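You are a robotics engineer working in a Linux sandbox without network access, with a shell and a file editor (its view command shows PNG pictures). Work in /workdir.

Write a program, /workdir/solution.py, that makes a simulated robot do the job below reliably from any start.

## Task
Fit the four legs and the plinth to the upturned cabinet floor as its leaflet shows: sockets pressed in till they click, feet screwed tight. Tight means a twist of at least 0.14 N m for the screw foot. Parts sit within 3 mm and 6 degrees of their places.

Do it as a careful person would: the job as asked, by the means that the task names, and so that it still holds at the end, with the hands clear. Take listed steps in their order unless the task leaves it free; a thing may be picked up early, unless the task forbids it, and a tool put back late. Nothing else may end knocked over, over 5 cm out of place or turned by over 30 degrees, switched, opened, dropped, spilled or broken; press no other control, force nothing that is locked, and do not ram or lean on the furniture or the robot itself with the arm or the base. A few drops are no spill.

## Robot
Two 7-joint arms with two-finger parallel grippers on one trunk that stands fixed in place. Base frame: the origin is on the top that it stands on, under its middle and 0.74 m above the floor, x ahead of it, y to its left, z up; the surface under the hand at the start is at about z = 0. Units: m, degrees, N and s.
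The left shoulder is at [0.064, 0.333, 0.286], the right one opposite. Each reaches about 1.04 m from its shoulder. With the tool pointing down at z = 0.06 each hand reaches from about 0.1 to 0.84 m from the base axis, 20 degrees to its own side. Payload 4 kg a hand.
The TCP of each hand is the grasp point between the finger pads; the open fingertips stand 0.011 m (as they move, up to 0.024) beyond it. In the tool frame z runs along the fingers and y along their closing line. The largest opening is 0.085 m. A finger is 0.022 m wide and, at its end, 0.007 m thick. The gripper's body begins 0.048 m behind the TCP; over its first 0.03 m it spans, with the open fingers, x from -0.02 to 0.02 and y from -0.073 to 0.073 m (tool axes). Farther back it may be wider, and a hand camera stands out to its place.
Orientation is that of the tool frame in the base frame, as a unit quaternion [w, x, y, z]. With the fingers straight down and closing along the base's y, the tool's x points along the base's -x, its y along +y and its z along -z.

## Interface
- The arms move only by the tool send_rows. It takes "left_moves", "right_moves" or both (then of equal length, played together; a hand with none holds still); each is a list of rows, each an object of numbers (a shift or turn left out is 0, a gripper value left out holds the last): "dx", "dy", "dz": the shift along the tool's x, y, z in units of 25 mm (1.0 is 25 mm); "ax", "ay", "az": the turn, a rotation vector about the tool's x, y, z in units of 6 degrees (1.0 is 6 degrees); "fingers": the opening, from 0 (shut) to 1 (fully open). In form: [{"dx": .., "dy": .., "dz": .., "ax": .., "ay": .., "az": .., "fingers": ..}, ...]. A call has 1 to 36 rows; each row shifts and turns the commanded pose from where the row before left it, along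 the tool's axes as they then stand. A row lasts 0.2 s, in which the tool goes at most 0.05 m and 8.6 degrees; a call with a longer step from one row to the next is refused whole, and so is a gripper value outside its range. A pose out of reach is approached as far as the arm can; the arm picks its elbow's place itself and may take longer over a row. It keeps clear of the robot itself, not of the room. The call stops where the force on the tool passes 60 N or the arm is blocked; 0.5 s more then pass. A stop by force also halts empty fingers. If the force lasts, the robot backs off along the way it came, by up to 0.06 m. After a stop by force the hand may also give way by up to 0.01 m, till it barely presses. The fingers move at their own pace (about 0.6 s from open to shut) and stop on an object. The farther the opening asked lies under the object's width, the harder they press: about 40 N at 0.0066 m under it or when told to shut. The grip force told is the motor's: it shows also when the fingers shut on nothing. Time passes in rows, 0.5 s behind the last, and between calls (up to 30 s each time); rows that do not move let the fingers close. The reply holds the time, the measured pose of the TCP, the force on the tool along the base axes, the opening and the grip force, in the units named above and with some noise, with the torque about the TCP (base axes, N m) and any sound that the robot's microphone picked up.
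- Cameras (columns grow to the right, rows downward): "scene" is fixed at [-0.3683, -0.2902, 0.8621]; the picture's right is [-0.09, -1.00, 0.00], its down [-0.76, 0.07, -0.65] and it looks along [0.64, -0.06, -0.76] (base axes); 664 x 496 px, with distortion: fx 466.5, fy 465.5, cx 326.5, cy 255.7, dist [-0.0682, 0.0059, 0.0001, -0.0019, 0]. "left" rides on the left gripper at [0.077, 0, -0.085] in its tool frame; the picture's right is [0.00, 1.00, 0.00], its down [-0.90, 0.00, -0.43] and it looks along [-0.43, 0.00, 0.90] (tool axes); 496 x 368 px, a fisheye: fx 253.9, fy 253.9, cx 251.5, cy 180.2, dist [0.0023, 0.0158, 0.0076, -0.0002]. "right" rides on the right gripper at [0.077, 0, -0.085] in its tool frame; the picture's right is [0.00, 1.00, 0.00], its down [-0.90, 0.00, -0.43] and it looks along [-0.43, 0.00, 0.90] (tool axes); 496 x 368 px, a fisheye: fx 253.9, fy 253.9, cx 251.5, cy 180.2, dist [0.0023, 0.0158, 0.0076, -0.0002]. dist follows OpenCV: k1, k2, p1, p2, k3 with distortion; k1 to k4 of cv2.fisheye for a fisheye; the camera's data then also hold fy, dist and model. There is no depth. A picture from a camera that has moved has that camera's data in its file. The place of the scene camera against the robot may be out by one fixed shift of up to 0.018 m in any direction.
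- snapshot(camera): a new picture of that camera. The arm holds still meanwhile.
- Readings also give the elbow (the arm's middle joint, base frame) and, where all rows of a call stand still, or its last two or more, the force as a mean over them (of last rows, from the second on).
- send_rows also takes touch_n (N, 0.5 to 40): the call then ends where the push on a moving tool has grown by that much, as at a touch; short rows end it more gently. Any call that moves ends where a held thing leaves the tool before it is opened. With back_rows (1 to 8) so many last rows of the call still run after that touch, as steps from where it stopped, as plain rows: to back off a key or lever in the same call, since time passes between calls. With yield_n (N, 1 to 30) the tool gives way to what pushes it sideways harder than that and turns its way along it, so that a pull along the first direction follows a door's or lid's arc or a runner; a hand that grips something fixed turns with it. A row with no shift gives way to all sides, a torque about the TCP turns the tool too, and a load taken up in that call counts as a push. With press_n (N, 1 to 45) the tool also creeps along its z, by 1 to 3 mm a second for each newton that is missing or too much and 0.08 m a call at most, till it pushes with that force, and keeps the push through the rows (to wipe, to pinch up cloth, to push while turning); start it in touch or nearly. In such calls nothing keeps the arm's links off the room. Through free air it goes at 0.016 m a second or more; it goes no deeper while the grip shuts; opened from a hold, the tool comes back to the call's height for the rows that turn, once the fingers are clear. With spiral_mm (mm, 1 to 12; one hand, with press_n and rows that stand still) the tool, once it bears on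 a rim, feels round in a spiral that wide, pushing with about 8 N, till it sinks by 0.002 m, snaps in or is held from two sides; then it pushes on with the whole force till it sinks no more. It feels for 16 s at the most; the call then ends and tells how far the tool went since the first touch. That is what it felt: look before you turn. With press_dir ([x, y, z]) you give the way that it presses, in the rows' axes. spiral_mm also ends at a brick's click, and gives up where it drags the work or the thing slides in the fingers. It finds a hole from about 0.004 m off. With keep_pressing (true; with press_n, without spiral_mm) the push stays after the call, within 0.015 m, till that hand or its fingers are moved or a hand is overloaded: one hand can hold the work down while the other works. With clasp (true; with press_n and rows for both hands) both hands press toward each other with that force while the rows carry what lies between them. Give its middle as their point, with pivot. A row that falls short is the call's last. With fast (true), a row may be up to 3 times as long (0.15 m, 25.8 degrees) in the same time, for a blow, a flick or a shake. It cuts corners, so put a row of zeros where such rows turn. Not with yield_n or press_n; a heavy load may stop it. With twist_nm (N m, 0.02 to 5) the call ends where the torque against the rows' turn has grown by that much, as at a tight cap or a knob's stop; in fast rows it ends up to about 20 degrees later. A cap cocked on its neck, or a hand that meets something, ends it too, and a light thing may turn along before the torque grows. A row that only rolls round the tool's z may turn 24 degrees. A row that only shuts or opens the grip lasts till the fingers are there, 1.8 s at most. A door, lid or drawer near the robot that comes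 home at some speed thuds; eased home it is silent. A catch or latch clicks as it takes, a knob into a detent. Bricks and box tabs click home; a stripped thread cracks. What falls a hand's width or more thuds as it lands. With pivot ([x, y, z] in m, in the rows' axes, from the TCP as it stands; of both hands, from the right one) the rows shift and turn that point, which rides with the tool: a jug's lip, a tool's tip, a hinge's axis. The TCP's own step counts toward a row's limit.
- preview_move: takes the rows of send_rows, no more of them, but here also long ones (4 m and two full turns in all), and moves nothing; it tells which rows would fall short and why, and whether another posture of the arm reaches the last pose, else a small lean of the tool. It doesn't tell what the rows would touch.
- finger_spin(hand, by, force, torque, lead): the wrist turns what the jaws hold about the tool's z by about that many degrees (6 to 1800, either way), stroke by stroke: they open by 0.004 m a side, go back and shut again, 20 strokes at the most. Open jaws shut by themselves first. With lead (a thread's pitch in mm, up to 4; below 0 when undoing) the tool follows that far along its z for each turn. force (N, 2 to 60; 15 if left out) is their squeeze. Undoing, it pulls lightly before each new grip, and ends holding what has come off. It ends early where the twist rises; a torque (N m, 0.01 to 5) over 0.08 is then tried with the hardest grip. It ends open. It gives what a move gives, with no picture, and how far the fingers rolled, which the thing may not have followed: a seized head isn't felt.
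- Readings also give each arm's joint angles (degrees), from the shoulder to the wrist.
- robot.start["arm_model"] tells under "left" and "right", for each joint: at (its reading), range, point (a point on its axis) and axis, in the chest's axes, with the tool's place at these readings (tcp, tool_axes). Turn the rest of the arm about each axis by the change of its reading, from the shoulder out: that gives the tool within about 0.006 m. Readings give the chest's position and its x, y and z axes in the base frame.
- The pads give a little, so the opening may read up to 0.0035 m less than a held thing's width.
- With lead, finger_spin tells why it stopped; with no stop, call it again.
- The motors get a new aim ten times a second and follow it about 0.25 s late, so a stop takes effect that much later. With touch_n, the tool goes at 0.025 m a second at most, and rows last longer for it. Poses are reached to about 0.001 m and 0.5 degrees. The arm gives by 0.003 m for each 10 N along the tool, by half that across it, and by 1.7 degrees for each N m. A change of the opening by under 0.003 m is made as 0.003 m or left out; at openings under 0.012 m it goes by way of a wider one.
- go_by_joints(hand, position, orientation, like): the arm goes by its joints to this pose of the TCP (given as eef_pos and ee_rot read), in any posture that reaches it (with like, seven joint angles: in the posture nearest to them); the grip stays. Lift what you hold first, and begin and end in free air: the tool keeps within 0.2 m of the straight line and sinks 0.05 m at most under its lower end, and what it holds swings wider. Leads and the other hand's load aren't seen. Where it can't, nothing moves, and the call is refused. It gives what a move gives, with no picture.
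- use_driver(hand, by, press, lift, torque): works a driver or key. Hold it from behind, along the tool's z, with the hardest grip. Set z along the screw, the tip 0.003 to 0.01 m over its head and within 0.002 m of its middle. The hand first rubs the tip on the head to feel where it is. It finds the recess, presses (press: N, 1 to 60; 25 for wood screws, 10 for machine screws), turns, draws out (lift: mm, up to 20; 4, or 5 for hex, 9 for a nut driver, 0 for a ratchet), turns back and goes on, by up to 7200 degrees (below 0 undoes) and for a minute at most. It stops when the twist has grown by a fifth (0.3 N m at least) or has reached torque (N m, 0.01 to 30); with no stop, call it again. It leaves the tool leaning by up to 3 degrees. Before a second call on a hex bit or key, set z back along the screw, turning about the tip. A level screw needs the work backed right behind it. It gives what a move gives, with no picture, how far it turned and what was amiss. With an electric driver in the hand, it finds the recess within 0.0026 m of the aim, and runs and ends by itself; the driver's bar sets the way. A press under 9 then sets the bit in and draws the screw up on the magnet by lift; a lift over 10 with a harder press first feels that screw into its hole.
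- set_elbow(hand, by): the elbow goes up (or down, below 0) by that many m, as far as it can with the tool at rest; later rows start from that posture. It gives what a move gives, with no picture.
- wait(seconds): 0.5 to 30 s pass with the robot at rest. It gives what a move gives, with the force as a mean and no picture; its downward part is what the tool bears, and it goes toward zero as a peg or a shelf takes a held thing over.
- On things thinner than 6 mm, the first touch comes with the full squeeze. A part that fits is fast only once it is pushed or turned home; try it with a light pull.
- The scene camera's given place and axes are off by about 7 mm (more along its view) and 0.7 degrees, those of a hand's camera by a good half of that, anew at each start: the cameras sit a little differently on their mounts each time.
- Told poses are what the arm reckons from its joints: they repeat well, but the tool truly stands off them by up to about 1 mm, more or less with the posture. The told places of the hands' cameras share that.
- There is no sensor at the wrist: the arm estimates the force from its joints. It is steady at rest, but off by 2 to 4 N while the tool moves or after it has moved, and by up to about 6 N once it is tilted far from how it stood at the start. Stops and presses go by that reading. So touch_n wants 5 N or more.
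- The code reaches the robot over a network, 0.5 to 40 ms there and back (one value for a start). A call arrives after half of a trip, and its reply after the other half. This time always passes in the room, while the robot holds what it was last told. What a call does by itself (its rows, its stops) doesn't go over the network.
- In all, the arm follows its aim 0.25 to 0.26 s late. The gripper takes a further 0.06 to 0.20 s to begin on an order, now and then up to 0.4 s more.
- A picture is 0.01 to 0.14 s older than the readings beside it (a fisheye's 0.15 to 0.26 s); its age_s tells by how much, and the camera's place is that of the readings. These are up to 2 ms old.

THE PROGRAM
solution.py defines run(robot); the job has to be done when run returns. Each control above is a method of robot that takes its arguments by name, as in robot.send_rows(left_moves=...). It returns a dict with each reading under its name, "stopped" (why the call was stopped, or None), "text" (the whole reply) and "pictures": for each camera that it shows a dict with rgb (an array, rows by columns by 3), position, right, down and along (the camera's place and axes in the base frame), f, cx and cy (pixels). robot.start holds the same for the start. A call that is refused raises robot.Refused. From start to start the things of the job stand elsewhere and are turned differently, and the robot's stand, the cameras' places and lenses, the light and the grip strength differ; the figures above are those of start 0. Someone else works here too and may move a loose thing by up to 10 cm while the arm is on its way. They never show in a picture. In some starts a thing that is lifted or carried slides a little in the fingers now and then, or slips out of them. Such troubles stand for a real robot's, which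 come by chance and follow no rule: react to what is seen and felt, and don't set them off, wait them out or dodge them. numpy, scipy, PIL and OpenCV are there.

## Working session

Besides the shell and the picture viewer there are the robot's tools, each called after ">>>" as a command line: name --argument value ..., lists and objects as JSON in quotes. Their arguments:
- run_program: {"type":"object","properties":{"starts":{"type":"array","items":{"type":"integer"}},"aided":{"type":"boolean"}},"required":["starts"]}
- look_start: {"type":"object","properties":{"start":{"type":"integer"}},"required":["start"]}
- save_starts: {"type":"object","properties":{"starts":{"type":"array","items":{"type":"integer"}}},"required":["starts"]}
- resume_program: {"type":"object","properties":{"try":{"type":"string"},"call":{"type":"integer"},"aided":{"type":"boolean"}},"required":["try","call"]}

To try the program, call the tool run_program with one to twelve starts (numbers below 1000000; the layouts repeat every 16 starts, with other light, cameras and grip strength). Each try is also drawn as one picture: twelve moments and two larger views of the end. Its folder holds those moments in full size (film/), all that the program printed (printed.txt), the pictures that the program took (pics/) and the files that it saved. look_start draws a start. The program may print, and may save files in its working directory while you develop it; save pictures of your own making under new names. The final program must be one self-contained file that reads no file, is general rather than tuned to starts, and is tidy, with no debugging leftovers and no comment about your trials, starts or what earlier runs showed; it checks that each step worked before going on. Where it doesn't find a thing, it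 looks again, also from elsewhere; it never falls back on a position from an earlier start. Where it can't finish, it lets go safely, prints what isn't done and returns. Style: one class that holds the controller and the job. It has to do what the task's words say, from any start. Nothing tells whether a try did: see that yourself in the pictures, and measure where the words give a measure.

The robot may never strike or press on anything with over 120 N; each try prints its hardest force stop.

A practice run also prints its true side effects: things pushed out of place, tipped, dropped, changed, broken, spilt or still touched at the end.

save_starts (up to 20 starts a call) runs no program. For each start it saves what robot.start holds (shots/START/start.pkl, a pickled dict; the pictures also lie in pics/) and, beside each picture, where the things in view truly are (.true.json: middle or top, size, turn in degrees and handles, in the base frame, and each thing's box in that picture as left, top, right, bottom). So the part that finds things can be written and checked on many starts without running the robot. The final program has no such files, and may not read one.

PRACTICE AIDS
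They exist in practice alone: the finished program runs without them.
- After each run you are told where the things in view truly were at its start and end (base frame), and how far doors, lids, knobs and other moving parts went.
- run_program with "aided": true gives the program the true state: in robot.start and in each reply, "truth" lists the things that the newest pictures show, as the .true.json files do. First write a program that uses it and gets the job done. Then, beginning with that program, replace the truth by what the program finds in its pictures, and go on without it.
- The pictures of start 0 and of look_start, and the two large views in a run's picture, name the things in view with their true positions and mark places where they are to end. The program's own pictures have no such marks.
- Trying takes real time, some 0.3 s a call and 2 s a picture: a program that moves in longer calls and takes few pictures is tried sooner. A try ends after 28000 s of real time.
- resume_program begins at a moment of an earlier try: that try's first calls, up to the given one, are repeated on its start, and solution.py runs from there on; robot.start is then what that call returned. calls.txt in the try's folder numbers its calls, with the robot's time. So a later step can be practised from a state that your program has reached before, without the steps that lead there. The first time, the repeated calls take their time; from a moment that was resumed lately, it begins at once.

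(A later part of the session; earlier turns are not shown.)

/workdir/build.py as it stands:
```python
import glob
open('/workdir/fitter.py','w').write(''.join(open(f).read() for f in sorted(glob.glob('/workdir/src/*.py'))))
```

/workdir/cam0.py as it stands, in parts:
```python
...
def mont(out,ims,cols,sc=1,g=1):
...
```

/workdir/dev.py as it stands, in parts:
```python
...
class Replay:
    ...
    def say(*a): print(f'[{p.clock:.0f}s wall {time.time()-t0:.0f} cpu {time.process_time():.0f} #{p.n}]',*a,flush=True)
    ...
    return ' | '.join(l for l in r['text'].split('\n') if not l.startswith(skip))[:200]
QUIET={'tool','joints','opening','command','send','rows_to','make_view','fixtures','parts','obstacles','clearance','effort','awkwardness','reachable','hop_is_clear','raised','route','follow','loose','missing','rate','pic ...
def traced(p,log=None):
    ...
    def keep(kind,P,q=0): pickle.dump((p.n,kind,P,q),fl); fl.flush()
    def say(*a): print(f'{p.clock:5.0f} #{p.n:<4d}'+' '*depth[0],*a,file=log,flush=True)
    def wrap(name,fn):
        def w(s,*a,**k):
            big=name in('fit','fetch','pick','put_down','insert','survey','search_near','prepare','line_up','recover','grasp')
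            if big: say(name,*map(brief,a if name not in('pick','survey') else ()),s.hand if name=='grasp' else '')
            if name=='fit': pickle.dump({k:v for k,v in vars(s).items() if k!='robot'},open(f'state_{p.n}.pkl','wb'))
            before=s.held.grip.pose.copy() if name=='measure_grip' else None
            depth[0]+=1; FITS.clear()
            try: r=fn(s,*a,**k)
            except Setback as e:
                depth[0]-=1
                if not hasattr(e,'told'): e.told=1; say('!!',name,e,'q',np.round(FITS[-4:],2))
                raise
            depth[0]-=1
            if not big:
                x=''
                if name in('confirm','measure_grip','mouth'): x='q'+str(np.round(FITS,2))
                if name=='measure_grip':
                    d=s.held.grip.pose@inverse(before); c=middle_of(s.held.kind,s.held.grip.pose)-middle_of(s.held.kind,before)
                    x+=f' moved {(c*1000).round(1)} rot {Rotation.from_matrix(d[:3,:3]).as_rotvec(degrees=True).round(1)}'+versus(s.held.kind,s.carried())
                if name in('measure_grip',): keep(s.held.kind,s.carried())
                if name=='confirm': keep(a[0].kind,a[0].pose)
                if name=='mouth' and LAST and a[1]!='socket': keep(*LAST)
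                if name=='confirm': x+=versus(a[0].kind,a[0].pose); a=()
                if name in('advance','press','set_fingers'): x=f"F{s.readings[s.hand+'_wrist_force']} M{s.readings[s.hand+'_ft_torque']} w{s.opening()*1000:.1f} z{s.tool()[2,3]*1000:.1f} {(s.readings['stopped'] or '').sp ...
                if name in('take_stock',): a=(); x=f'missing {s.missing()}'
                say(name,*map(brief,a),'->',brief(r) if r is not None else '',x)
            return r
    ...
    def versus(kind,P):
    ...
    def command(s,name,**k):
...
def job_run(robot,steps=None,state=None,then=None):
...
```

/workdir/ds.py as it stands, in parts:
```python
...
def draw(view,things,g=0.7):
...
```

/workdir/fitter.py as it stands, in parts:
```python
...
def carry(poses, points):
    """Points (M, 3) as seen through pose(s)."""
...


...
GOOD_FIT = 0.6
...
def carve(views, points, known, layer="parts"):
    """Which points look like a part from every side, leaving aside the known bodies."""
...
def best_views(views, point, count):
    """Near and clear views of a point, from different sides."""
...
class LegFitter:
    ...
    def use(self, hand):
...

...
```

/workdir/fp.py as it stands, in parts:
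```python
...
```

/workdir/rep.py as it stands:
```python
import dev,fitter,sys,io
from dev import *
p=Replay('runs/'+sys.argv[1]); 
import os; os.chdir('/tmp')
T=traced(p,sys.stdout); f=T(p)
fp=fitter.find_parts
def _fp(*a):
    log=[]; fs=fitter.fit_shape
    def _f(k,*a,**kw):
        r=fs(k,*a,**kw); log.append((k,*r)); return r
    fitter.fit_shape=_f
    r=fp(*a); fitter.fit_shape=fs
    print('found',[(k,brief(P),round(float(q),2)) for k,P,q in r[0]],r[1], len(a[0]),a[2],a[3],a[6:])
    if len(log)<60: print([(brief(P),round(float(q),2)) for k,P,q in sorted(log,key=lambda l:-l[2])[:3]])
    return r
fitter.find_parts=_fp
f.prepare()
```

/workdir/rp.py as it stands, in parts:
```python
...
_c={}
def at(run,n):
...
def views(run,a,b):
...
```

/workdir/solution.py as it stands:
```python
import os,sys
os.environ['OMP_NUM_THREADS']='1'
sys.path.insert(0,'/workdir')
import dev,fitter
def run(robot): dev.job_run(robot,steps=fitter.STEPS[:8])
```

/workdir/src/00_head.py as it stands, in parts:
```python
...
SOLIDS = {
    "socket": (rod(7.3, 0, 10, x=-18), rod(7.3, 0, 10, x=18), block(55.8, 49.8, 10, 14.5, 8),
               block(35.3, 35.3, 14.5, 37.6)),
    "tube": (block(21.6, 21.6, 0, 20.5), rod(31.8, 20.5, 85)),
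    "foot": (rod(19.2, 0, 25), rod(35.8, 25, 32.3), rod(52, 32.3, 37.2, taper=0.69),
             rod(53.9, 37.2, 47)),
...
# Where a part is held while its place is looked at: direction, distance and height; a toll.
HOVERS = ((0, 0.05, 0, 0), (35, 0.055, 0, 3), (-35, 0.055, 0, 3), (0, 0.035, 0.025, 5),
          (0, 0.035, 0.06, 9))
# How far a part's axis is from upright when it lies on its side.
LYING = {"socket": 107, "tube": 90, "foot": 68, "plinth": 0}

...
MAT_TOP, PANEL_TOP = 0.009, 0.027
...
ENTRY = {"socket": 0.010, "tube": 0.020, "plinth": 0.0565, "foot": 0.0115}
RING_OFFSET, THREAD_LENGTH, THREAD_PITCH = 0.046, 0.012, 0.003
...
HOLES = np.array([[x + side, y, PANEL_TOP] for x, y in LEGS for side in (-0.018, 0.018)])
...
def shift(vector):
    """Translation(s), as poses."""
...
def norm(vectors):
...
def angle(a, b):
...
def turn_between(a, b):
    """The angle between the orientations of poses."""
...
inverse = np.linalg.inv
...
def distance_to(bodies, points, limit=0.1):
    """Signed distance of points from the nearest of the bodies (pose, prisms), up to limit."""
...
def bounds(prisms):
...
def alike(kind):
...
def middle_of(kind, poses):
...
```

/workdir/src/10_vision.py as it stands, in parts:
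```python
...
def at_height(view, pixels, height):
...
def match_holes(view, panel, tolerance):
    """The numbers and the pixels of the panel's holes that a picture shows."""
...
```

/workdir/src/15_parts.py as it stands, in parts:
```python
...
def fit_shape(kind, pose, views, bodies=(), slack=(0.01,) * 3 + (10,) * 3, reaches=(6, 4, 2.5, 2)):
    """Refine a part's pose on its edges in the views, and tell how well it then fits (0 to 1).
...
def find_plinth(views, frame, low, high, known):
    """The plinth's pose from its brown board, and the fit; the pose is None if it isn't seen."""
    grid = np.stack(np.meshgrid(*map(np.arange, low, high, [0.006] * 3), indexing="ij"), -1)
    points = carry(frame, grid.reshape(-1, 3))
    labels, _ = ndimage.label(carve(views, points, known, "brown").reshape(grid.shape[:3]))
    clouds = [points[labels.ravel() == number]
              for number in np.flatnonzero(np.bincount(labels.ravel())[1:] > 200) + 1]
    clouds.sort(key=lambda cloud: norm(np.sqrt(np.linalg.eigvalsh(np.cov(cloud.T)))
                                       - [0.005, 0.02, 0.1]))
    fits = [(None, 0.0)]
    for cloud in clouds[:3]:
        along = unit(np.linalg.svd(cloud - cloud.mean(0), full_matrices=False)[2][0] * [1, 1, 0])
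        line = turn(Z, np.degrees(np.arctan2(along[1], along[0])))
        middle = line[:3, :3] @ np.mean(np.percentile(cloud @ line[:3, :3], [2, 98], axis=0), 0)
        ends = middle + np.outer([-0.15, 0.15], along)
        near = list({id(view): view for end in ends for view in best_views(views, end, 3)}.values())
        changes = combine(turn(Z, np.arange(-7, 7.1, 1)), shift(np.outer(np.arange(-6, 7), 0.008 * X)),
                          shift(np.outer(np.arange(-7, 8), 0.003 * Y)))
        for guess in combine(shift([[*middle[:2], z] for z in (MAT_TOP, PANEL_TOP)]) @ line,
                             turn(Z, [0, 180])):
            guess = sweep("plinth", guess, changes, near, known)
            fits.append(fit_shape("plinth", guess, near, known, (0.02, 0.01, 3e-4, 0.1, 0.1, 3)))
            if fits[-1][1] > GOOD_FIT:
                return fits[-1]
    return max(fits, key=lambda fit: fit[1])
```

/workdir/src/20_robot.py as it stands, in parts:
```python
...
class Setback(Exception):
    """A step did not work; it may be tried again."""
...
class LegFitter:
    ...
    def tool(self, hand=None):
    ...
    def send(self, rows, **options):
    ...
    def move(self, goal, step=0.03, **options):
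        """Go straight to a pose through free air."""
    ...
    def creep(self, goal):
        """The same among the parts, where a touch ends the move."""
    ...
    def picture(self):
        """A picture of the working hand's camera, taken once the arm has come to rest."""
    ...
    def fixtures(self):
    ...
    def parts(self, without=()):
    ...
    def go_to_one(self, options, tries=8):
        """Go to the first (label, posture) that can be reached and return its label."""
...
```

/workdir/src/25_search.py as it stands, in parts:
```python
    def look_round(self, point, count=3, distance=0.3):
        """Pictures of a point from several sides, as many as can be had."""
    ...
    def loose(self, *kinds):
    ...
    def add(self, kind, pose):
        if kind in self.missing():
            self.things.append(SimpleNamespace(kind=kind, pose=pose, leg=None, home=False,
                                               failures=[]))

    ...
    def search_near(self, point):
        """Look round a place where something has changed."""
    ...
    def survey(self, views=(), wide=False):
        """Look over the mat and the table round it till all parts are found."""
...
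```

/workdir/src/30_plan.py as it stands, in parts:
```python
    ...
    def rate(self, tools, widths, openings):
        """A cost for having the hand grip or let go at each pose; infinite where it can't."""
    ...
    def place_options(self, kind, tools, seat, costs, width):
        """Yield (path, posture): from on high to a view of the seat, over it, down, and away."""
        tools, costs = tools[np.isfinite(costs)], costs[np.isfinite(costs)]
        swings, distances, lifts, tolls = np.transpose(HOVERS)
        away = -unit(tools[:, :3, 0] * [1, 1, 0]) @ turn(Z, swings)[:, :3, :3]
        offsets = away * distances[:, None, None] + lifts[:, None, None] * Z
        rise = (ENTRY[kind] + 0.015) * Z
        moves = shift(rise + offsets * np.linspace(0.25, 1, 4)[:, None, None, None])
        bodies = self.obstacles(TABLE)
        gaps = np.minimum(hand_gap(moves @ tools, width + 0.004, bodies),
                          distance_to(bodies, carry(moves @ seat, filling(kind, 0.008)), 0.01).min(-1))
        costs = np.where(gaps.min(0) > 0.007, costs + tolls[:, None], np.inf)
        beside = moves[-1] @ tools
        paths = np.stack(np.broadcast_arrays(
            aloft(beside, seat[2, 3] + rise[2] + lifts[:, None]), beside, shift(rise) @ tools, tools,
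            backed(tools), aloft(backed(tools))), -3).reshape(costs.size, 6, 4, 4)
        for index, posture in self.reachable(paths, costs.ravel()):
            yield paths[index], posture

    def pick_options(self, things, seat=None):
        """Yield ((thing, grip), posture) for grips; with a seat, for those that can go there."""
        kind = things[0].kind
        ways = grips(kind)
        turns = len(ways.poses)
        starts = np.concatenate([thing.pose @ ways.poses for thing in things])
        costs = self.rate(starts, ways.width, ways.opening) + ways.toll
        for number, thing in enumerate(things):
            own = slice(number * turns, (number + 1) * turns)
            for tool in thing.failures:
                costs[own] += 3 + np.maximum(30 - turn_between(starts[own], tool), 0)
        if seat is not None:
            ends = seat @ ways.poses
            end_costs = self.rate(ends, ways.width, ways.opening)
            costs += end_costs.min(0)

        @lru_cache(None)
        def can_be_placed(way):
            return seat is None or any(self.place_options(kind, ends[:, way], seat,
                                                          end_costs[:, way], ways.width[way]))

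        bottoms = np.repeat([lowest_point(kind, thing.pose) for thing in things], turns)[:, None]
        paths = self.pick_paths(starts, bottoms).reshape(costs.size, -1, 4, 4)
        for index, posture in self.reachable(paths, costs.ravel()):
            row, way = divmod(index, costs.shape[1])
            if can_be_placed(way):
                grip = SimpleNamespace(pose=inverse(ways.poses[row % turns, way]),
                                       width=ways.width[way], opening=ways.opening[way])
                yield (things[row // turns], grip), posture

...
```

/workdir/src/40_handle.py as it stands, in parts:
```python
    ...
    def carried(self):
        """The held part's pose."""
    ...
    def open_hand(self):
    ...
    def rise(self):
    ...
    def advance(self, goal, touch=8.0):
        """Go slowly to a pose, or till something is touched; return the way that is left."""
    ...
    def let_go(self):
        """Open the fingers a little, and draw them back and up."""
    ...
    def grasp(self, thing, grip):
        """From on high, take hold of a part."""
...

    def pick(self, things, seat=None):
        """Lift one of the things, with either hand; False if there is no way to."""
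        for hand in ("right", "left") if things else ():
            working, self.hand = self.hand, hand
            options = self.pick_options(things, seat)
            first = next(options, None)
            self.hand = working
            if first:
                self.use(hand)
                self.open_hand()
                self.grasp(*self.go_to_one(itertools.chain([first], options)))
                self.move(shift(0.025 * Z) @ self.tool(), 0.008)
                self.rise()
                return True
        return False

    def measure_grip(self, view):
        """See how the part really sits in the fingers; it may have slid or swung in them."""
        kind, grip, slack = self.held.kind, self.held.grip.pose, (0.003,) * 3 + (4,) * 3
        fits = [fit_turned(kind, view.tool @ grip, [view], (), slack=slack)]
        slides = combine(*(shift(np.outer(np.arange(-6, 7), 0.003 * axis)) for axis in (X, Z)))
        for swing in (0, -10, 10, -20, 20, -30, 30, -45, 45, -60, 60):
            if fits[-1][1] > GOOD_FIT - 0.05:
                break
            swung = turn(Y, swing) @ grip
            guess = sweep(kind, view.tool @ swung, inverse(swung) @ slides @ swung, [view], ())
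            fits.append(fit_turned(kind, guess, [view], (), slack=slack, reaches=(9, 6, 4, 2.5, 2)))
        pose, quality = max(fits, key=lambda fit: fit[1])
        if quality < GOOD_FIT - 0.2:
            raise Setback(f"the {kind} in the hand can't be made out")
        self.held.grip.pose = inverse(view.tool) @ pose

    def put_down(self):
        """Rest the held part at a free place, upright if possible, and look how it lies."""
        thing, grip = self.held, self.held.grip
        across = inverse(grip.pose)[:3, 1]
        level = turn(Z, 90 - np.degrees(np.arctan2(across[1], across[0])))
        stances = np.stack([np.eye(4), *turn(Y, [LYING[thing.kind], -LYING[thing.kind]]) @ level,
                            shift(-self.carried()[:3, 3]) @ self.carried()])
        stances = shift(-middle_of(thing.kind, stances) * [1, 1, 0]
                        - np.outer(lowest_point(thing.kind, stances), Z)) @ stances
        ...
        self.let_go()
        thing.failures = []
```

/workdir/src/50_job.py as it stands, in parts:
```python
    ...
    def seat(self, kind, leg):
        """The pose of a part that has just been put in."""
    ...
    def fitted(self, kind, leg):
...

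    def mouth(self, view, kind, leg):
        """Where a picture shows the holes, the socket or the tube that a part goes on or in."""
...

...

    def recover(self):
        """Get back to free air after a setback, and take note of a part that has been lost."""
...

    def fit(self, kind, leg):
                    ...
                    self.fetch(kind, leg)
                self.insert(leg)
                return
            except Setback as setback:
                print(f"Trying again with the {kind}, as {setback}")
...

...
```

```bash
cd /workdir && grep take_stock runs/013_start5/trace.txt | cut -c1-150; python3 - <<'E'
from rp import *
from cam0 import mont
run='013_start5'
V=[v for v in views(run,22,92) if v.hand=='right']; f,_=at(run,92)
low,high=np.array([-.86,-.6,.012]),np.array([.86,.24,.115])
grid = np.stack(np.meshgrid(*map(np.arange, low, high, [0.006] * 3), indexing="ij"), -1)
points = carry(f.kit, grid.reshape(-1, 3))
labels, _ = ndimage.label(carve(V, points, f.fixtures(), "brown").reshape(grid.shape[:3]))
for n in np.flatnonzero(np.bincount(labels.ravel())[1:]>50)+1:
    c=grid[labels==n]; print(len(c),c.mean(0).round(3),np.sqrt(np.linalg.eigvalsh(np.cov(c.T))).round(3))
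pt=carry(f.kit,np.array([[0,.137,.05]]))[0]; ims=[]
for v in best_views(V,pt,2): ims+=[draw(v,[]),cv2.resize(np.dstack([v.brown*255,v.parts*255,v.parts*0]).astype(np.uint8),None,fx=3,fy=3)]
mont('v/a.png',ims,2,.33)
E
```

```text
  128 #93     take_stock -> [[0.4723, -0.0942, 0.03],[0.6703, -0.2797, 0.03]] missing ['plinth']
  173 #106    take_stock -> [] missing ['plinth']
  190 #118    take_stock -> [] missing ['plinth']
440 [-0.597 -0.22   0.063] [0.008 0.014 0.03 ]
319 [-0.614 -0.094  0.095] [0.01  0.013 0.016]
909 [ 0.614 -0.215  0.043] [0.011 0.025 0.036]
98 [ 0.567 -0.105  0.089] [0.004 0.007 0.021]
109 [ 0.587 -0.147  0.092] [0.004 0.009 0.021]
```

View /workdir/v/a.png

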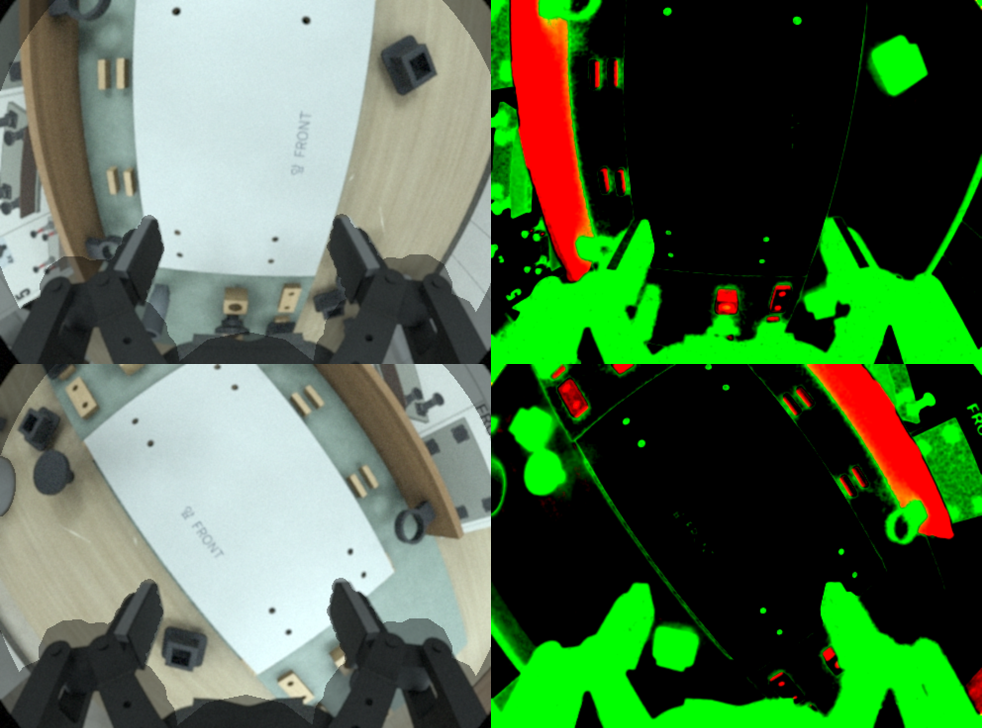

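```bash
cd /workdir && python3 - <<'E'
def sub(path,old,new,count=1):
    s=open(path).read(); assert old in s,(path,old); open(path,'w').write(s.replace(old,new,count))
sub('src/15_parts.py','carve(views, points, known, "brown")','carve(views, points, (), "brown")')
sub('src/00_head.py','''HOVERS = ((0, 0.05, 0, 0), (35, 0.055, 0, 3), (-35, 0.055, 0, 3), (0, 0.035, 0.025, 5),
          (0, 0.035, 0.06, 9))
''','''HOVERS = ((0, 0.05, 0, 0), (35, 0.055, 0, 3), (-35, 0.055, 0, 3), (0, 0.035, 0.025, 5),
          (0, 0.035, 0.06, 9))
PLINTH_HOVERS = ((180, 0.04, 0, 0), (180, 0.04, 0.03, 5), (0, 0.0, 0.02, 9))
''')
sub('src/30_plan.py','np.transpose(HOVERS)','np.transpose(PLINTH_HOVERS if kind == "plinth" else HOVERS)')
sub('src/30_plan.py','''    def pick_options(self, things, seat=None):
        """Yield ((thing, grip), posture) for grips; with a seat, for those that can go there."""''','''    def pick_options(self, things, seat=None, lean=180):
        """Yield ((thing, grip), posture) for grips; with a seat, for those that can go there."""''')
sub('src/30_plan.py','''        for number, thing in enumerate(things):
            own''','''        costs[:, angle(ways.poses[0, :, :3, 2], -Z) > lean + 1] = np.inf
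        for number, thing in enumerate(things):
            own''')
s=open('src/40_handle.py').read()
old=s[s.index("    def pick(self"):s.index("    def measure_grip(")]
new='''    def take_hold(self, things, **demands):
        """Grip one of the things, with either hand; False if there is no way to."""
        for hand in ("right", "left") if things else ():
            working, self.hand = self.hand, hand
            options = self.pick_options(things, **demands)
            first = next(options, None)
            self.hand = working
            if first:
                self.use(hand)
                self.open_hand()
                self.grasp(*self.go_to_one(itertools.chain([first], options)))
                return True
        return False

    def pick(self, things, seat=None):
        """Lift one of the things; False if there is no way to."""
        if not self.take_hold(things, seat=seat):
            return False
        self.move(shift(0.025 * Z) @ self.tool(), 0.008)
        self.rise()
        return True

'''
open('src/40_handle.py','w').write(s.replace(old,new))
sub('src/25_search.py','''leg=None, home=False,
                                               failures=[]))''','''leg=None, home=False,
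                                               failures=[], moves=0))''')
sub('src/40_handle.py','''        thing.failures = []
''','''        thing.failures = []
        thing.moves += 1
''')
s=open('src/50_job.py').read()
old=s[s.index("    def mouth(self"):s.index("    def recover(")]
new='''    def mouth_offset(self, view, kind, leg):
        """How far the holes, socket or tube that take a part stand off their place in a picture."""
        if kind == "socket":
            numbers, pixels = match_holes(view, self.panel, 0.004)
            offsets = (at_height(view, pixels, self.panel[2, 3] + PANEL_TOP)
                       - carry(self.panel, HOLES[numbers]))[numbers // 2 == leg]
            return offsets.sum(0) / max(len(offsets), 1)
        below = self.fitted("socket" if kind == "tube" else "tube", leg)
        lean = 0.1 if below.kind == "socket" else 1.0
        pose, quality = fit_shape(below.kind, below.pose, [view],
                                  self.parts([below]) + [(self.carried(), SOLIDS[kind])],
                                  (0.002, 0.002, 1e-4, lean, lean, 0.1), (8, 5, 3, 2))
        top = np.array([0, 0, bounds(SOLIDS[below.kind])[1][2], 1])
        return ((pose - below.pose) @ top)[:3] * [1, 1, 0] * (quality > GOOD_FIT - 0.2)

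    def line_up(self, leg):
        """Carry the held part to its place, measure both, and return the tool's goal."""
        kind, grip = self.held.kind, self.held.grip
        seats = self.seat(kind, leg) @ alike(kind)
        for _ in range(3):
            tools = seats @ inverse(grip.pose)
            costs = self.rate(tools, grip.width, grip.opening)
            path = self.go_to_one(self.place_options(kind, tools, seats[0], costs, grip.width))
            self.creep(path[1])
            view = self.picture()
            self.measure_grip(view)
            goal = min(seats @ inverse(grip.pose), key=lambda pose: turn_between(pose, path[3]))
            if turn_between(goal, path[3]) < 8 and norm((goal - path[3])[:3, 3]) < 0.008:
                if kind == "plinth":
                    leg = int(goal[:3, 0] @ self.panel[:3, 0] < 0)
                return shift(self.mouth_offset(view, kind, leg)) @ goal
            self.rise()
        raise Setback(f"the {kind} keeps shifting in the fingers")

    def press(self, force, seconds=1.0, **options):
        """Push straight down with the hand."""
        down = (-self.tool()[2, :3]).tolist()
        return self.send([{"dz": 0.0}] * round(seconds / 0.2), press_n=force, press_dir=down,
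                         **options)

    def insert(self, leg):
        """Put the held part in its place and let go of it."""
        thing, kind = self.held, self.held.kind
        goal = self.line_up(leg)
        for gap in (0.015, 0.008, 0.003):
            self.creep(shift((ENTRY[kind] + gap) * Z) @ goal)

        def short():
            return self.tool()[2, 3] - goal[2, 3]

        self.advance(shift(-0.001 * Z) @ goal)
        if kind == "socket":
            thing.home = "snap" in self.press(45.0, 2.0)["text"]
        if short() > ENTRY[kind] / 2:
            reply = self.press(45.0 if kind == "socket" else 12.0, spiral_mm=4)
            thing.home = "snap" in reply["text"]
        if short() > ENTRY[kind] / 2:
            raise Setback(f"the {kind} did not go in")
        self.let_go()
        thing.leg, thing.pose = leg, self.seat(kind, leg)

    def sits(self, thing):
        """Whether new pictures show a part where it was put."""
        views, others = [self.picture()], self.fixtures() + self.parts([thing])
        for _ in range(2):
            pose, quality = fit_shape(thing.kind, thing.pose, views, others, (0.003,) * 3 + (3,) * 3)
            off = middle_of(thing.kind, pose) - middle_of(thing.kind, thing.pose)
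            if quality > GOOD_FIT - 0.1 and norm(off) < 0.0025 and angle(pose[:3, 2], Z) < 4:
                return True
            self.open_hand()
            views = self.look_round(middle_of(thing.kind, thing.pose), 3, 0.22)
        return False

    def screw(self, foot):
        """Turn a foot that stands in its tube till it is tight."""
        if not self.take_hold([foot], lean=0):
            raise Setback("there is no way to turn the foot")
        for _ in range(4):
            reply = self.command("finger_spin", hand=self.hand, by=1800, force=20, torque=0.25,
                                 lead=THREAD_PITCH * 1000)
            if "rose" in reply["text"]:
                foot.home = True
                break
        self.let_go()
        foot.pose = self.seat("foot", foot.leg) @ shift(-THREAD_LENGTH * Z)

    def fetch(self, kind, leg):
        """Get a part into the hand so that it can be fitted, moving it or others first if need be."""
        while True:
            while self.unclear:
                self.use("right")
                self.search_near(self.unclear.pop())
            if not self.loose(kind):
                self.use("right")
                self.survey(wide=True)
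            wanted = self.loose(kind)
            if not wanted:
                raise Setback(f"no {kind} is to be found")
            if self.pick(wanted, self.seat(kind, leg)):
                return
            blockers = [[other] for other in self.loose("socket", "tube", "foot")
                        if other.kind != kind and other.moves < 2 and distance_to(
                            [(thing.pose, SOLIDS[kind]) for thing in wanted],
                            middle_of(other.kind, other.pose)) < 0.09]
            if not any(map(self.pick, [[thing for thing in wanted if thing.moves < 4], *blockers])):
                raise Setback(f"there is no way to take hold of a {kind}")
            self.put_down()

'''
s=s.replace(old,new)
s=s.replace('''                self.insert(leg)
                return
''','''                thing = self.held
                self.insert(leg)
                self.sits(thing)
                if kind == "foot":
                    self.screw(thing)
                    self.sits(thing)
                return
''')
open('src/50_job.py','w').write(s)
s=open('dev.py').read()
s=s.replace("'mouth'","'mouth_offset'").replace("'free_spots','run'}","'free_spots','run','take_hold','set_fingers','let_go','fetch','pick'}").replace("if name in('confirm','measure_grip','mouth_offset'):","if name in('confirm','measure_grip','mouth_offset','sits'):")
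s=s.replace("'insert','survey','search_near','prepare','line_up','recover','grasp')","'survey','search_near','recover','grasp','screw')").replace("'fetch','pick'}","'fetch','pick','insert','line_up','prepare','locate_kit','park'}")
s=s.replace("if name=='confirm': keep(","if name=='sits': keep(*LAST); x+=versus(*LAST)+' off'+str(((middle_of(*LAST)-middle_of(a[0].kind,a[0].pose))*1000).round(1)); a=()\n                if name=='mouth_offset': r_=r*1000; x=str(r_.round(1))+x; say(name,x); keep(*LAST) if a[1]!='socket' else 0; return r\n                if name=='confirm': keep(")
open('dev.py','w').write(s)
open('solution.py','w').write('''import os,sys
os.environ['OMP_NUM_THREADS']='1'
sys.path.insert(0,'/workdir')
import dev,fitter
def run(robot): dev.job_run(robot)
''')
E
python3 build.py; python3 t14.py 013_start5 013_start0; sed -n 66,69p runs/005_start0/calls.txt; grep -i -E "spin|rolled|twist" runs/005_start0/printed.txt | cut -c1-400 | head
```

```text
013_start5 20 0.6917428209481344 [('<[-3.4, 191.4, 8.7] tilt0.0 yaw0.4>', np.float64(0.54)), ('<[-3.3, 191.2, 9.0] tilt0.1 yaw-179.6>', np.float64(0.69))]
013_start0 21 0.6540405830160142 [('<[0.2, 137.3, 9.1] tilt0.2 yaw0.1>', np.float64(0.65))]
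66 134.3 s finger_spin
67 134.4 s snapshot
68 166.0 s finger_spin
69 166.1 s snapshot
>> spin None clock: 134.3 | eef_pos: [0.4801, -0.4731, 0.156] | ee_rot: [-0.004, 0.382, 0.924, -0.004] | wrist_force: [-0.2, -0.9, 1.4] | mean force: [-0.22, -0.71, 1.19] | ft_torque: [0.0, 0.15, 0.04] | width: 0.066 | gripper_force: 0.1 | fingers rolled: 360.0 | strokes: 3
>> spin None clock: 166.0 | eef_pos: [0.4813, -0.4736, 0.1545] | ee_rot: [-0.002, 0.383, 0.924, -0.001] | wrist_force: [-0.8, -1.4, 0.9] | mean force: [-0.61, -1.27, 0.83] | ft_torque: [-0.05, -0.07, 0.0] | width: 0.066 | gripper_force: 0.2 | fingers rolled: 360.0 | strokes: 3
>> spin None clock: 197.7 | eef_pos: [0.4813, -0.4739, 0.153] | ee_rot: [0.0, 0.385, 0.923, 0.001] | wrist_force: [0.1, -0.8, 1.0] | mean force: [0.01, -0.95, 1.05] | ft_torque: [-0.13, 0.09, 0.03] | width: 0.066 | gripper_force: 0.1 | fingers rolled: 360.0 | strokes: 3
>> spin the twist at the wrist rose to the torque asked for clock: 237.2 | eef_pos: [0.4805, -0.4738, 0.1504] | ee_rot: [0.002, -0.117, 0.993, 0.0] | wrist_force: [-0.4, -1.6, 0.6] | mean force: [-0.04, -1.47, 0.79] | ft_torque: [0.0, 0.12, 0.06] | width: 0.0663 | gripper_force: 0.0 | fingers rolled: 323.0 | strokes: 4 | stopped: the twist at the wrist rose to the torque asked for
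```

```bash
cd /workdir && python3 - <<'E'
def sub(path,old,new,count=1):
    s=open(path).read(); assert old in s,(path,old); open(path,'w').write(s.replace(old,new,count))
sub('src/15_parts.py','''            if fits[-1][1] > GOOD_FIT:
                return fits[-1]
''','''        if max(quality for _, quality in fits) > GOOD_FIT:
            break
''')
E
python3 build.py; python3 t14.py 013_start0; cat > tr.sh <<'E'
#!/bin/bash
# tr.sh RUN [pattern]: compact trace
cut -c1-${W:-190} runs/$1/trace.txt | grep -E "${2:-.}"
E
chmod +x tr.sh
```

```text
013_start0 21 0.6540405830160142 [('<[0.2, 137.3, 9.1] tilt0.2 yaw0.1>', np.float64(0.65)), ('<[-1.4, 137.0, 9.5] tilt0.1 yaw179.8>', np.float64(0.25)), ('<[-12.9, 133.7, 27.2] tilt0.1 yaw-2.4>', np.float64(0.24)), ('<[-2.0, 132.3, 27.2] tilt0.0 yaw-178.7>', np.float64(0.13))]
```

>>> run_program --starts '[0,1,2,3,4,5,7]' --aided true

```text
start 0: the program ran to its end; ended at 412 s after 189 calls; force stops 0; side effects: wj socket0 is still touched; picture: runs/014_start0/film.png
truly, at the start (base frame, m): leg tube middle [0.087, 0.048, 0.043], turned -23.0 degrees; leg tube middle [0.649, -0.699, 0.052], turned -45.0 degrees; leg tube middle [0.207, -0.192, 0.052], turned -145.0 degrees; leg tube middle [0.549, -0.72, 0.043], turned 134.0 degrees; plinth board middle [0.535, -0.229, 0.047], turned -45.0 degrees; leg socket middle [-0.028, -0.146, 0.019], turned 53.0 degrees; leg socket middle [0.455, -0.644, 0.019], turned -70.0 degrees; leg socket middle [0.109, -0.116, 0.031], turned -85.0 degrees; leg socket middle [0.614, -0.757, 0.019], turned -161.0 degrees; screw foot middle [0.14, -0.267, 0.024], turned 50.0 degrees; screw foot middle [0.587, -0.523, 0.035], turned -45.0 degrees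; screw foot middle [0.298, -0.064, 0.033], turned -125.0 degrees; screw foot middle [0.674, -0.622, 0.031], turned 157.0 degrees; cabinet floor panel middle [0.417, -0.347, 0.018], turned -45.0 degrees; leg leaflet middle [0.643, -0.121, 0.133], turned -45.0 degrees; leg kit board middle [0.449, -0.315, 0.018], turned -45.0 degrees
truly, at the end (base frame, m): leg tube middle [0.087, 0.048, 0.043], turned -23.0 degrees; leg tube middle [0.649, -0.699, 0.052], turned -45.0 degrees; leg tube middle [0.207, -0.192, 0.052], turned -145.0 degrees; leg tube middle [0.549, -0.72, 0.043], turned 134.0 degrees; plinth board middle [0.535, -0.229, 0.047], turned -45.0 degrees; leg socket middle [0.323, -0.48, 0.296], turned -90.0 degrees; leg socket middle [0.48, -0.474, 0.036], turned -45.0 degrees; leg socket middle [0.29, -0.283, 0.036], turned 135.0 degrees; leg socket middle [0.371, -0.202, 0.036], turned 135.0 degrees; screw foot middle [0.14, -0.267, 0.024], turned 50.0 degrees; screw foot middle [0.587, -0.523, 0.035], turned -45.0 degrees; screw foot middle [0.298, -0.064, 0.033], turned -125.0 degrees; screw foot middle [0.675, -0.621, 0.031], turned 154.0 degrees; cabinet floor panel middle [0.417, -0.346, 0.018], turned -45.0 degrees; leg kit board middle [0.449, -0.315, 0.018], turned -45.0 degrees
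Trying again with the socket, as there is no clear way for the arm
Trying again with the socket, as there is no clear way for the arm
Trying again with the socket, as there is no clear way for the arm
Trying again with the socket, as there is no clear way for the arm
Trying again with the socket, as there is no clear way for the arm
Trying again with the socket, as there is no clear way for the arm
Trying again with the socket, as there is no clear way for the arm
Trying again with the socket, as there is no clear way for the arm
Giving up, as a socket could not be fitted

start 1: the program ran to its end; ended at 1036 s after 616 calls; force stops 0; side effects: none; picture: runs/014_start1/film.png
truly, at the start (base frame, m): leg tube middle [0.263, -0.057, 0.052], turned 134.0 degrees; leg tube middle [0.667, -0.732, 0.052], turned -86.0 degrees; leg tube middle [0.116, 0.057, 0.043], turned -11.0 degrees; leg tube middle [0.702, -0.646, 0.052], turned -45.0 degrees; plinth board middle [0.535, -0.229, 0.047], turned -45.0 degrees; leg socket middle [0.072, -0.124, 0.032], turned 128.0 degrees; leg socket middle [0.516, -0.706, 0.019], turned 66.0 degrees; leg socket middle [0.195, 0.011, 0.028], turned -143.0 degrees; leg socket middle [0.582, -0.772, 0.019], turned -37.0 degrees; screw foot middle [0.045, -0.214, 0.024], turned -98.0 degrees; screw foot middle [0.587, -0.523, 0.035], turned -45.0 degrees; screw foot middle [0.175, -0.354, 0.024], turned -44.0 degrees; screw foot middle [0.648, -0.585, 0.035], turned -45.0 degrees; cabinet floor panel middle [0.417, -0.347, 0.018], turned -45.0 degrees; leg leaflet middle [0.643, -0.121, 0.133], turned -45.0 degrees; leg kit board middle [0.449, -0.315, 0.018], turned -45.0 degrees
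truly, at the end (base frame, m): leg tube middle [0.29, -0.282, 0.078], turned 135.0 degrees; leg tube middle [0.563, -0.392, 0.078], turned -45.0 degrees; leg tube middle [0.505, -0.506, 0.084], turned -72.0 degrees; leg tube middle [0.372, -0.201, 0.078], turned -45.0 degrees; plinth board middle [0.375, -0.6, 0.038], turned -80.0 degrees; leg socket middle [0.563, -0.392, 0.036], turned 135.0 degrees; leg socket middle [0.493, -0.482, 0.052], turned 109.0 degrees; leg socket middle [0.29, -0.282, 0.036], turned 135.0 degrees; leg socket middle [0.372, -0.201, 0.036], turned -45.0 degrees; screw foot middle [0.045, -0.214, 0.024], turned -98.0 degrees; screw foot middle [0.587, -0.523, 0.035], turned -45.0 degrees; screw foot middle [0.175, -0.354, 0.024], turned -44.0 degrees; screw foot middle [0.648, -0.585, 0.035], turned -45.0 degrees; cabinet floor panel middle [0.418, -0.346, 0.018], turned -45.0 degrees; leg kit board middle [0.449, -0.315, 0.018], turned -45.0 degrees
Trying again with the plinth, as the plinth did not go in
Trying again with the plinth, as the plinth did not go in
Trying again with the plinth, as the plinth did not go in
Trying again with the plinth, as the plinth is not where it was
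Trying again with the plinth, as no plinth is to be found
Trying again with the plinth, as no plinth is to be found
Trying again with the plinth, as no plinth is to be found
Trying again with the plinth, as no plinth is to be found
Giving up, as a plinth could not be fitted

start 2: the program ran to its end; ended at 1184 s after 469 calls; force stops 0; side effects: none; picture: runs/014_start2/film.png
truly, at the start (base frame, m): leg tube middle [0.167, -0.021, 0.052], turned -32.0 degrees; leg tube middle [0.687, -0.711, 0.052], turned 138.0 degrees; leg tube middle [0.22, -0.118, 0.052], turned 118.0 degrees; leg tube middle [0.578, -0.808, 0.043], turned -34.0 degrees; plinth board middle [0.535, -0.228, 0.047], turned -45.0 degrees; leg socket middle [0.262, -0.034, 0.028], turned 71.0 degrees; leg socket middle [0.433, -0.602, 0.019], turned -173.0 degrees; leg socket middle [0.021, -0.21, 0.019], turned 26.0 degrees; leg socket middle [0.556, -0.709, 0.019], turned 7.0 degrees; screw foot middle [0.141, -0.267, 0.024], turned -6.0 degrees; screw foot middle [0.587, -0.523, 0.035], turned -45.0 degrees; screw foot middle [0.285, -0.15, 0.027], turned -163.0 degrees; screw foot middle [0.684, -0.61, 0.033], turned 13.0 degrees; cabinet floor panel middle [0.417, -0.346, 0.018], turned -45.0 degrees; leg kit board middle [0.449, -0.315, 0.018], turned -45.0 degrees; leg leaflet middle [0.643, -0.121, 0.133], turned -45.0 degrees
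truly, at the end (base frame, m): leg tube middle [0.481, -0.474, 0.078], turned -47.0 degrees; leg tube middle [0.562, -0.393, 0.078], turned 133.0 degrees; leg tube middle [0.29, -0.283, 0.078], turned 43.0 degrees; leg tube middle [0.371, -0.202, 0.078], turned -47.0 degrees; plinth board middle [0.374, -0.39, 0.065], turned -45.0 degrees; leg socket middle [0.29, -0.283, 0.036], turned 135.0 degrees; leg socket middle [0.481, -0.474, 0.036], turned 135.0 degrees; leg socket middle [0.562, -0.393, 0.036], turned 135.0 degrees; leg socket middle [0.371, -0.201, 0.036], turned 135.0 degrees; screw foot middle [0.562, -0.393, 0.12], turned 3.0 degrees; screw foot middle [0.29, -0.283, 0.12], turned 11.0 degrees; screw foot middle [0.371, -0.202, 0.12], turned -126.0 degrees; screw foot middle [0.481, -0.474, 0.12], turned 13.0 degrees; cabinet floor panel middle [0.417, -0.346, 0.018], turned -45.0 degrees; leg kit board middle [0.449, -0.315, 0.018], turned -45.0 degrees

start 3: the program ran to its end; ended at 1317 s after 624 calls; force stops 0; side effects: none; picture: runs/014_start3/film.png
truly, at the start (base frame, m): leg tube middle [0.198, -0.4, 0.043], turned -124.0 degrees; leg tube middle [0.591, -0.786, 0.043], turned 100.0 degrees; leg tube middle [0.259, -0.125, 0.052], turned 90.0 degrees; leg tube middle [0.702, -0.646, 0.052], turned -45.0 degrees; plinth board middle [0.535, -0.229, 0.047], turned -45.0 degrees; leg socket middle [0.272, -0.019, 0.028], turned -37.0 degrees; leg socket middle [0.427, -0.618, 0.019], turned 102.0 degrees; leg socket middle [0.135, -0.243, 0.024], turned -107.0 degrees; leg socket middle [0.59, -0.643, 0.03], turned -45.0 degrees; screw foot middle [0.035, -0.209, 0.024], turned 158.0 degrees; screw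 foot middle [0.587, -0.523, 0.035], turned -45.0 degrees; screw foot middle [0.333, -0.081, 0.033], turned -146.0 degrees; screw foot middle [0.648, -0.585, 0.035], turned -45.0 degrees; leg leaflet middle [0.643, -0.121, 0.133], turned -45.0 degrees; cabinet floor panel middle [0.417, -0.347, 0.018], turned -45.0 degrees; leg kit board middle [0.449, -0.315, 0.018], turned -45.0 degrees
truly, at the end (base frame, m): leg tube middle [0.291, -0.283, 0.078], turned -135.0 degrees; leg tube middle [0.372, -0.202, 0.078], turned -135.0 degrees; leg tube middle [0.527, -0.517, 0.038], turned 45.0 degrees; leg tube middle [0.563, -0.392, 0.078], turned 46.0 degrees; plinth board middle [0.376, -0.389, 0.061], turned -44.0 degrees; leg socket middle [0.482, -0.474, 0.036], turned -45.0 degrees; leg socket middle [0.29, -0.283, 0.036], turned -45.0 degrees; leg socket middle [0.563, -0.392, 0.036], turned -45.0 degrees; leg socket middle [0.372, -0.202, 0.036], turned -45.0 degrees; screw foot middle [0.248, 0.036, 0.033], turned 67.0 degrees; screw foot middle [0.484, -0.471, 0.071], turned -53.0 degrees; screw foot middle [0.292, -0.282, 0.12], turned 173.0 degrees; screw foot middle [0.31, -0.665, 0.024], turned -74.0 degrees; cabinet floor panel middle [0.418, -0.346, 0.018], turned -45.0 degrees; leg kit board middle [0.449, -0.315, 0.018], turned -45.0 degrees
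Trying again with the socket, as the socket is not where it was
Trying again with the plinth, as the plinth did not go in
Trying again with the plinth, as the plinth did not go in
Trying again with the plinth, as the plinth did not go in
Trying again with the plinth, as the plinth did not go in
Trying again with the foot, as the foot is not where it was
Trying again with the foot, as there is no way to take hold of a foot
Trying again with the foot, as there is no way to take hold of a foot
Trying again with the foot, as there is no way to take hold of a foot
Trying again with the foot, as there is no way to take hold of a foot
Trying again with the foot, as there is no way to take hold of a foot
Trying again with the foot, as there is no way to take hold of a foot
Trying again with the foot, as there is no way to take hold of a foot
Giving up, as a foot could not be fitted

start 4: the program ran to its end; ended at 1148 s after 460 calls; force stops 0; side effects: none; picture: runs/014_start4/film.png
truly, at the start (base frame, m): leg tube middle [0.173, -0.377, 0.043], turned -95.0 degrees; leg tube middle [0.662, -0.661, 0.052], turned -165.0 degrees; leg tube middle [0.3, -0.091, 0.052], turned 77.0 degrees; leg tube middle [0.718, -0.7, 0.043], turned 44.0 degrees; plinth board middle [0.535, -0.229, 0.047], turned -45.0 degrees; leg socket middle [0.09, -0.233, 0.019], turned 134.0 degrees; leg socket middle [0.467, -0.634, 0.019], turned 58.0 degrees; leg socket middle [0.145, -0.021, 0.028], turned 147.0 degrees; leg socket middle [0.556, -0.689, 0.019], turned -57.0 degrees; screw foot middle [0.218, -0.208, 0.033], turned 21.0 degrees; screw foot middle [0.587, -0.523, 0.035], turned -45.0 degrees; screw foot middle [0.03, -0.161, 0.024], turned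 81.0 degrees; screw foot middle [0.602, -0.772, 0.024], turned -76.0 degrees; leg leaflet middle [0.643, -0.121, 0.133], turned -45.0 degrees; cabinet floor panel middle [0.417, -0.347, 0.018], turned -45.0 degrees; leg kit board middle [0.449, -0.315, 0.018], turned -45.0 degrees
truly, at the end (base frame, m): leg tube middle [0.562, -0.393, 0.078], turned -47.0 degrees; leg tube middle [0.29, -0.282, 0.078], turned -47.0 degrees; leg tube middle [0.481, -0.474, 0.078], turned -47.0 degrees; leg tube middle [0.372, -0.201, 0.078], turned 43.0 degrees; plinth board middle [0.374, -0.389, 0.065], turned -45.0 degrees; leg socket middle [0.562, -0.393, 0.036], turned 135.0 degrees; leg socket middle [0.481, -0.474, 0.036], turned 135.0 degrees; leg socket middle [0.29, -0.282, 0.036], turned 135.0 degrees; leg socket middle [0.372, -0.201, 0.036], turned -45.0 degrees; screw foot middle [0.372, -0.201, 0.12], turned 8.0 degrees; screw foot middle [0.29, -0.282, 0.12], turned -22.0 degrees; screw foot middle [0.562, -0.393, 0.12], turned 89.0 degrees; screw foot middle [0.481, -0.474, 0.12], turned 0.0 degrees; cabinet floor panel middle [0.417, -0.346, 0.018], turned -45.0 degrees; leg kit board middle [0.449, -0.315, 0.018], turned -45.0 degrees

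start 5: the program ran to its end; ended at 1332 s after 611 calls; force stops 0; side effects: none; picture: runs/014_start5/film.png
truly, at the start (base frame, m): leg tube middle [0.043, -0.229, 0.043], turned 164.0 degrees; leg tube middle [0.77, -0.725, 0.016], turned 41.0 degrees; leg tube middle [0.354, -0.059, 0.052], turned -131.0 degrees; leg tube middle [0.573, -0.695, 0.043], turned 93.0 degrees; plinth board middle [0.564, -0.195, 0.047], turned 135.0 degrees; leg socket middle [0.156, -0.242, 0.019], turned 66.0 degrees; leg socket middle [0.406, -0.498, 0.019], turned 175.0 degrees; leg socket middle [0.156, -0.138, 0.03], turned -45.0 degrees; leg socket middle [0.629, -0.641, 0.028], turned -9.0 degrees; screw foot middle [0.218, -0.305, 0.024], turned -26.0 degrees; screw foot middle [0.655, -0.75, 0.024], turned -107.0 degrees; screw foot middle [0.25, -0.112, 0.033], turned -115.0 degrees; screw foot middle [0.66, -0.518, 0.033], turned -116.0 degrees; leg leaflet middle [0.678, -0.086, 0.133], turned -45.0 degrees; cabinet floor panel middle [0.453, -0.311, 0.018], turned -45.0 degrees; leg kit board middle [0.484, -0.279, 0.018], turned -45.0 degrees
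truly, at the end (base frame, m): leg tube middle [0.408, -0.167, 0.078], turned 45.0 degrees; leg tube middle [0.599, -0.357, 0.078], turned 135.0 degrees; leg tube middle [0.518, -0.438, 0.078], turned -135.0 degrees; leg tube middle [0.398, -0.316, 0.048], turned -43.0 degrees; plinth board middle [0.415, -0.351, 0.061], turned -47.0 degrees; leg socket middle [0.599, -0.357, 0.036], turned -45.0 degrees; leg socket middle [0.366, -0.285, 0.054], turned 137.0 degrees; leg socket middle [0.408, -0.166, 0.036], turned -45.0 degrees; leg socket middle [0.517, -0.439, 0.036], turned -45.0 degrees; screw foot middle [0.474, -0.29, 0.051], turned 91.0 degrees; screw foot middle [0.39, -0.587, 0.024], turned -104.0 degrees; screw foot middle [0.281, 0.028, 0.033], turned 176.0 degrees; screw foot middle [0.422, -0.262, 0.051], turned -141.0 degrees; cabinet floor panel middle [0.453, -0.311, 0.018], turned -45.0 degrees; leg kit board middle [0.485, -0.279, 0.018], turned -45.0 degrees
Trying again with the plinth, as the plinth did not go in
Trying again with the foot, as the foot is not where it was
Trying again with the foot, as there is no way to take hold of a foot
Trying again with the foot, as there is no way to take hold of a foot
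Trying again with the foot, as there is no way to take hold of a foot
Trying again with the foot, as there is no way to take hold of a foot
Trying again with the foot, as there is no way to take hold of a foot
Trying again with the foot, as there is no way to take hold of a foot
Trying again with the foot, as there is no way to take hold of a foot
Giving up, as a foot could not be fitted

start 7: the program ran to its end; ended at 1348 s after 537 calls; force stops 0; side effects: none; picture: runs/014_start7/film.png
truly, at the start (base frame, m): leg tube middle [0.189, -0.173, 0.052], turned -74.0 degrees; leg tube middle [0.575, -0.806, 0.043], turned 0.0 degrees; leg tube middle [0.212, -0.377, 0.043], turned -20.0 degrees; leg tube middle [0.702, -0.646, 0.052], turned -45.0 degrees; plinth board middle [0.535, -0.229, 0.047], turned -45.0 degrees; leg socket middle [0.137, -0.267, 0.019], turned 120.0 degrees; leg socket middle [0.515, -0.68, 0.019], turned 81.0 degrees; leg socket middle [0.199, -0.008, 0.028], turned -61.0 degrees; leg socket middle [0.59, -0.643, 0.03], turned -45.0 degrees; screw foot middle [0.327, -0.069, 0.033], turned -33.0 degrees; screw foot middle [0.587, -0.523, 0.035], turned -45.0 degrees; screw foot middle [0.144, -0.086, 0.031], turned 178.0 degrees; screw foot middle [0.648, -0.585, 0.035], turned -45.0 degrees; leg leaflet middle [0.643, -0.121, 0.133], turned -45.0 degrees; cabinet floor panel middle [0.417, -0.347, 0.018], turned -45.0 degrees; leg kit board middle [0.449, -0.315, 0.018], turned -45.0 degrees
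truly, at the end (base frame, m): leg tube middle [0.372, -0.201, 0.078], turned -137.0 degrees; leg tube middle [0.29, -0.282, 0.078], turned -47.0 degrees; leg tube middle [0.48, -0.474, 0.078], turned -47.0 degrees; leg tube middle [0.562, -0.393, 0.078], turned -47.0 degrees; plinth board middle [0.374, -0.389, 0.065], turned -45.0 degrees; leg socket middle [0.562, -0.393, 0.036], turned 135.0 degrees; leg socket middle [0.48, -0.474, 0.036], turned 135.0 degrees; leg socket middle [0.29, -0.282, 0.036], turned -45.0 degrees; leg socket middle [0.372, -0.201, 0.036], turned -45.0 degrees; screw foot middle [0.29, -0.282, 0.12], turned -85.0 degrees; screw foot middle [0.48, -0.474, 0.12], turned -51.0 degrees; screw foot middle [0.562, -0.393, 0.12], turned 24.0 degrees; screw foot middle [0.372, -0.201, 0.12], turned -50.0 degrees; cabinet floor panel middle [0.417, -0.346, 0.018], turned -45.0 degrees; leg kit board middle [0.449, -0.315, 0.018], turned -45.0 degrees
Trying again with the tube, as a move was stopped: stopped (right hand): the held thing left the tool; the commanded pose is now the measured one
Trying again with the tube, as the tube did not go in
Trying again with the plinth, as the plinth did not go in
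```

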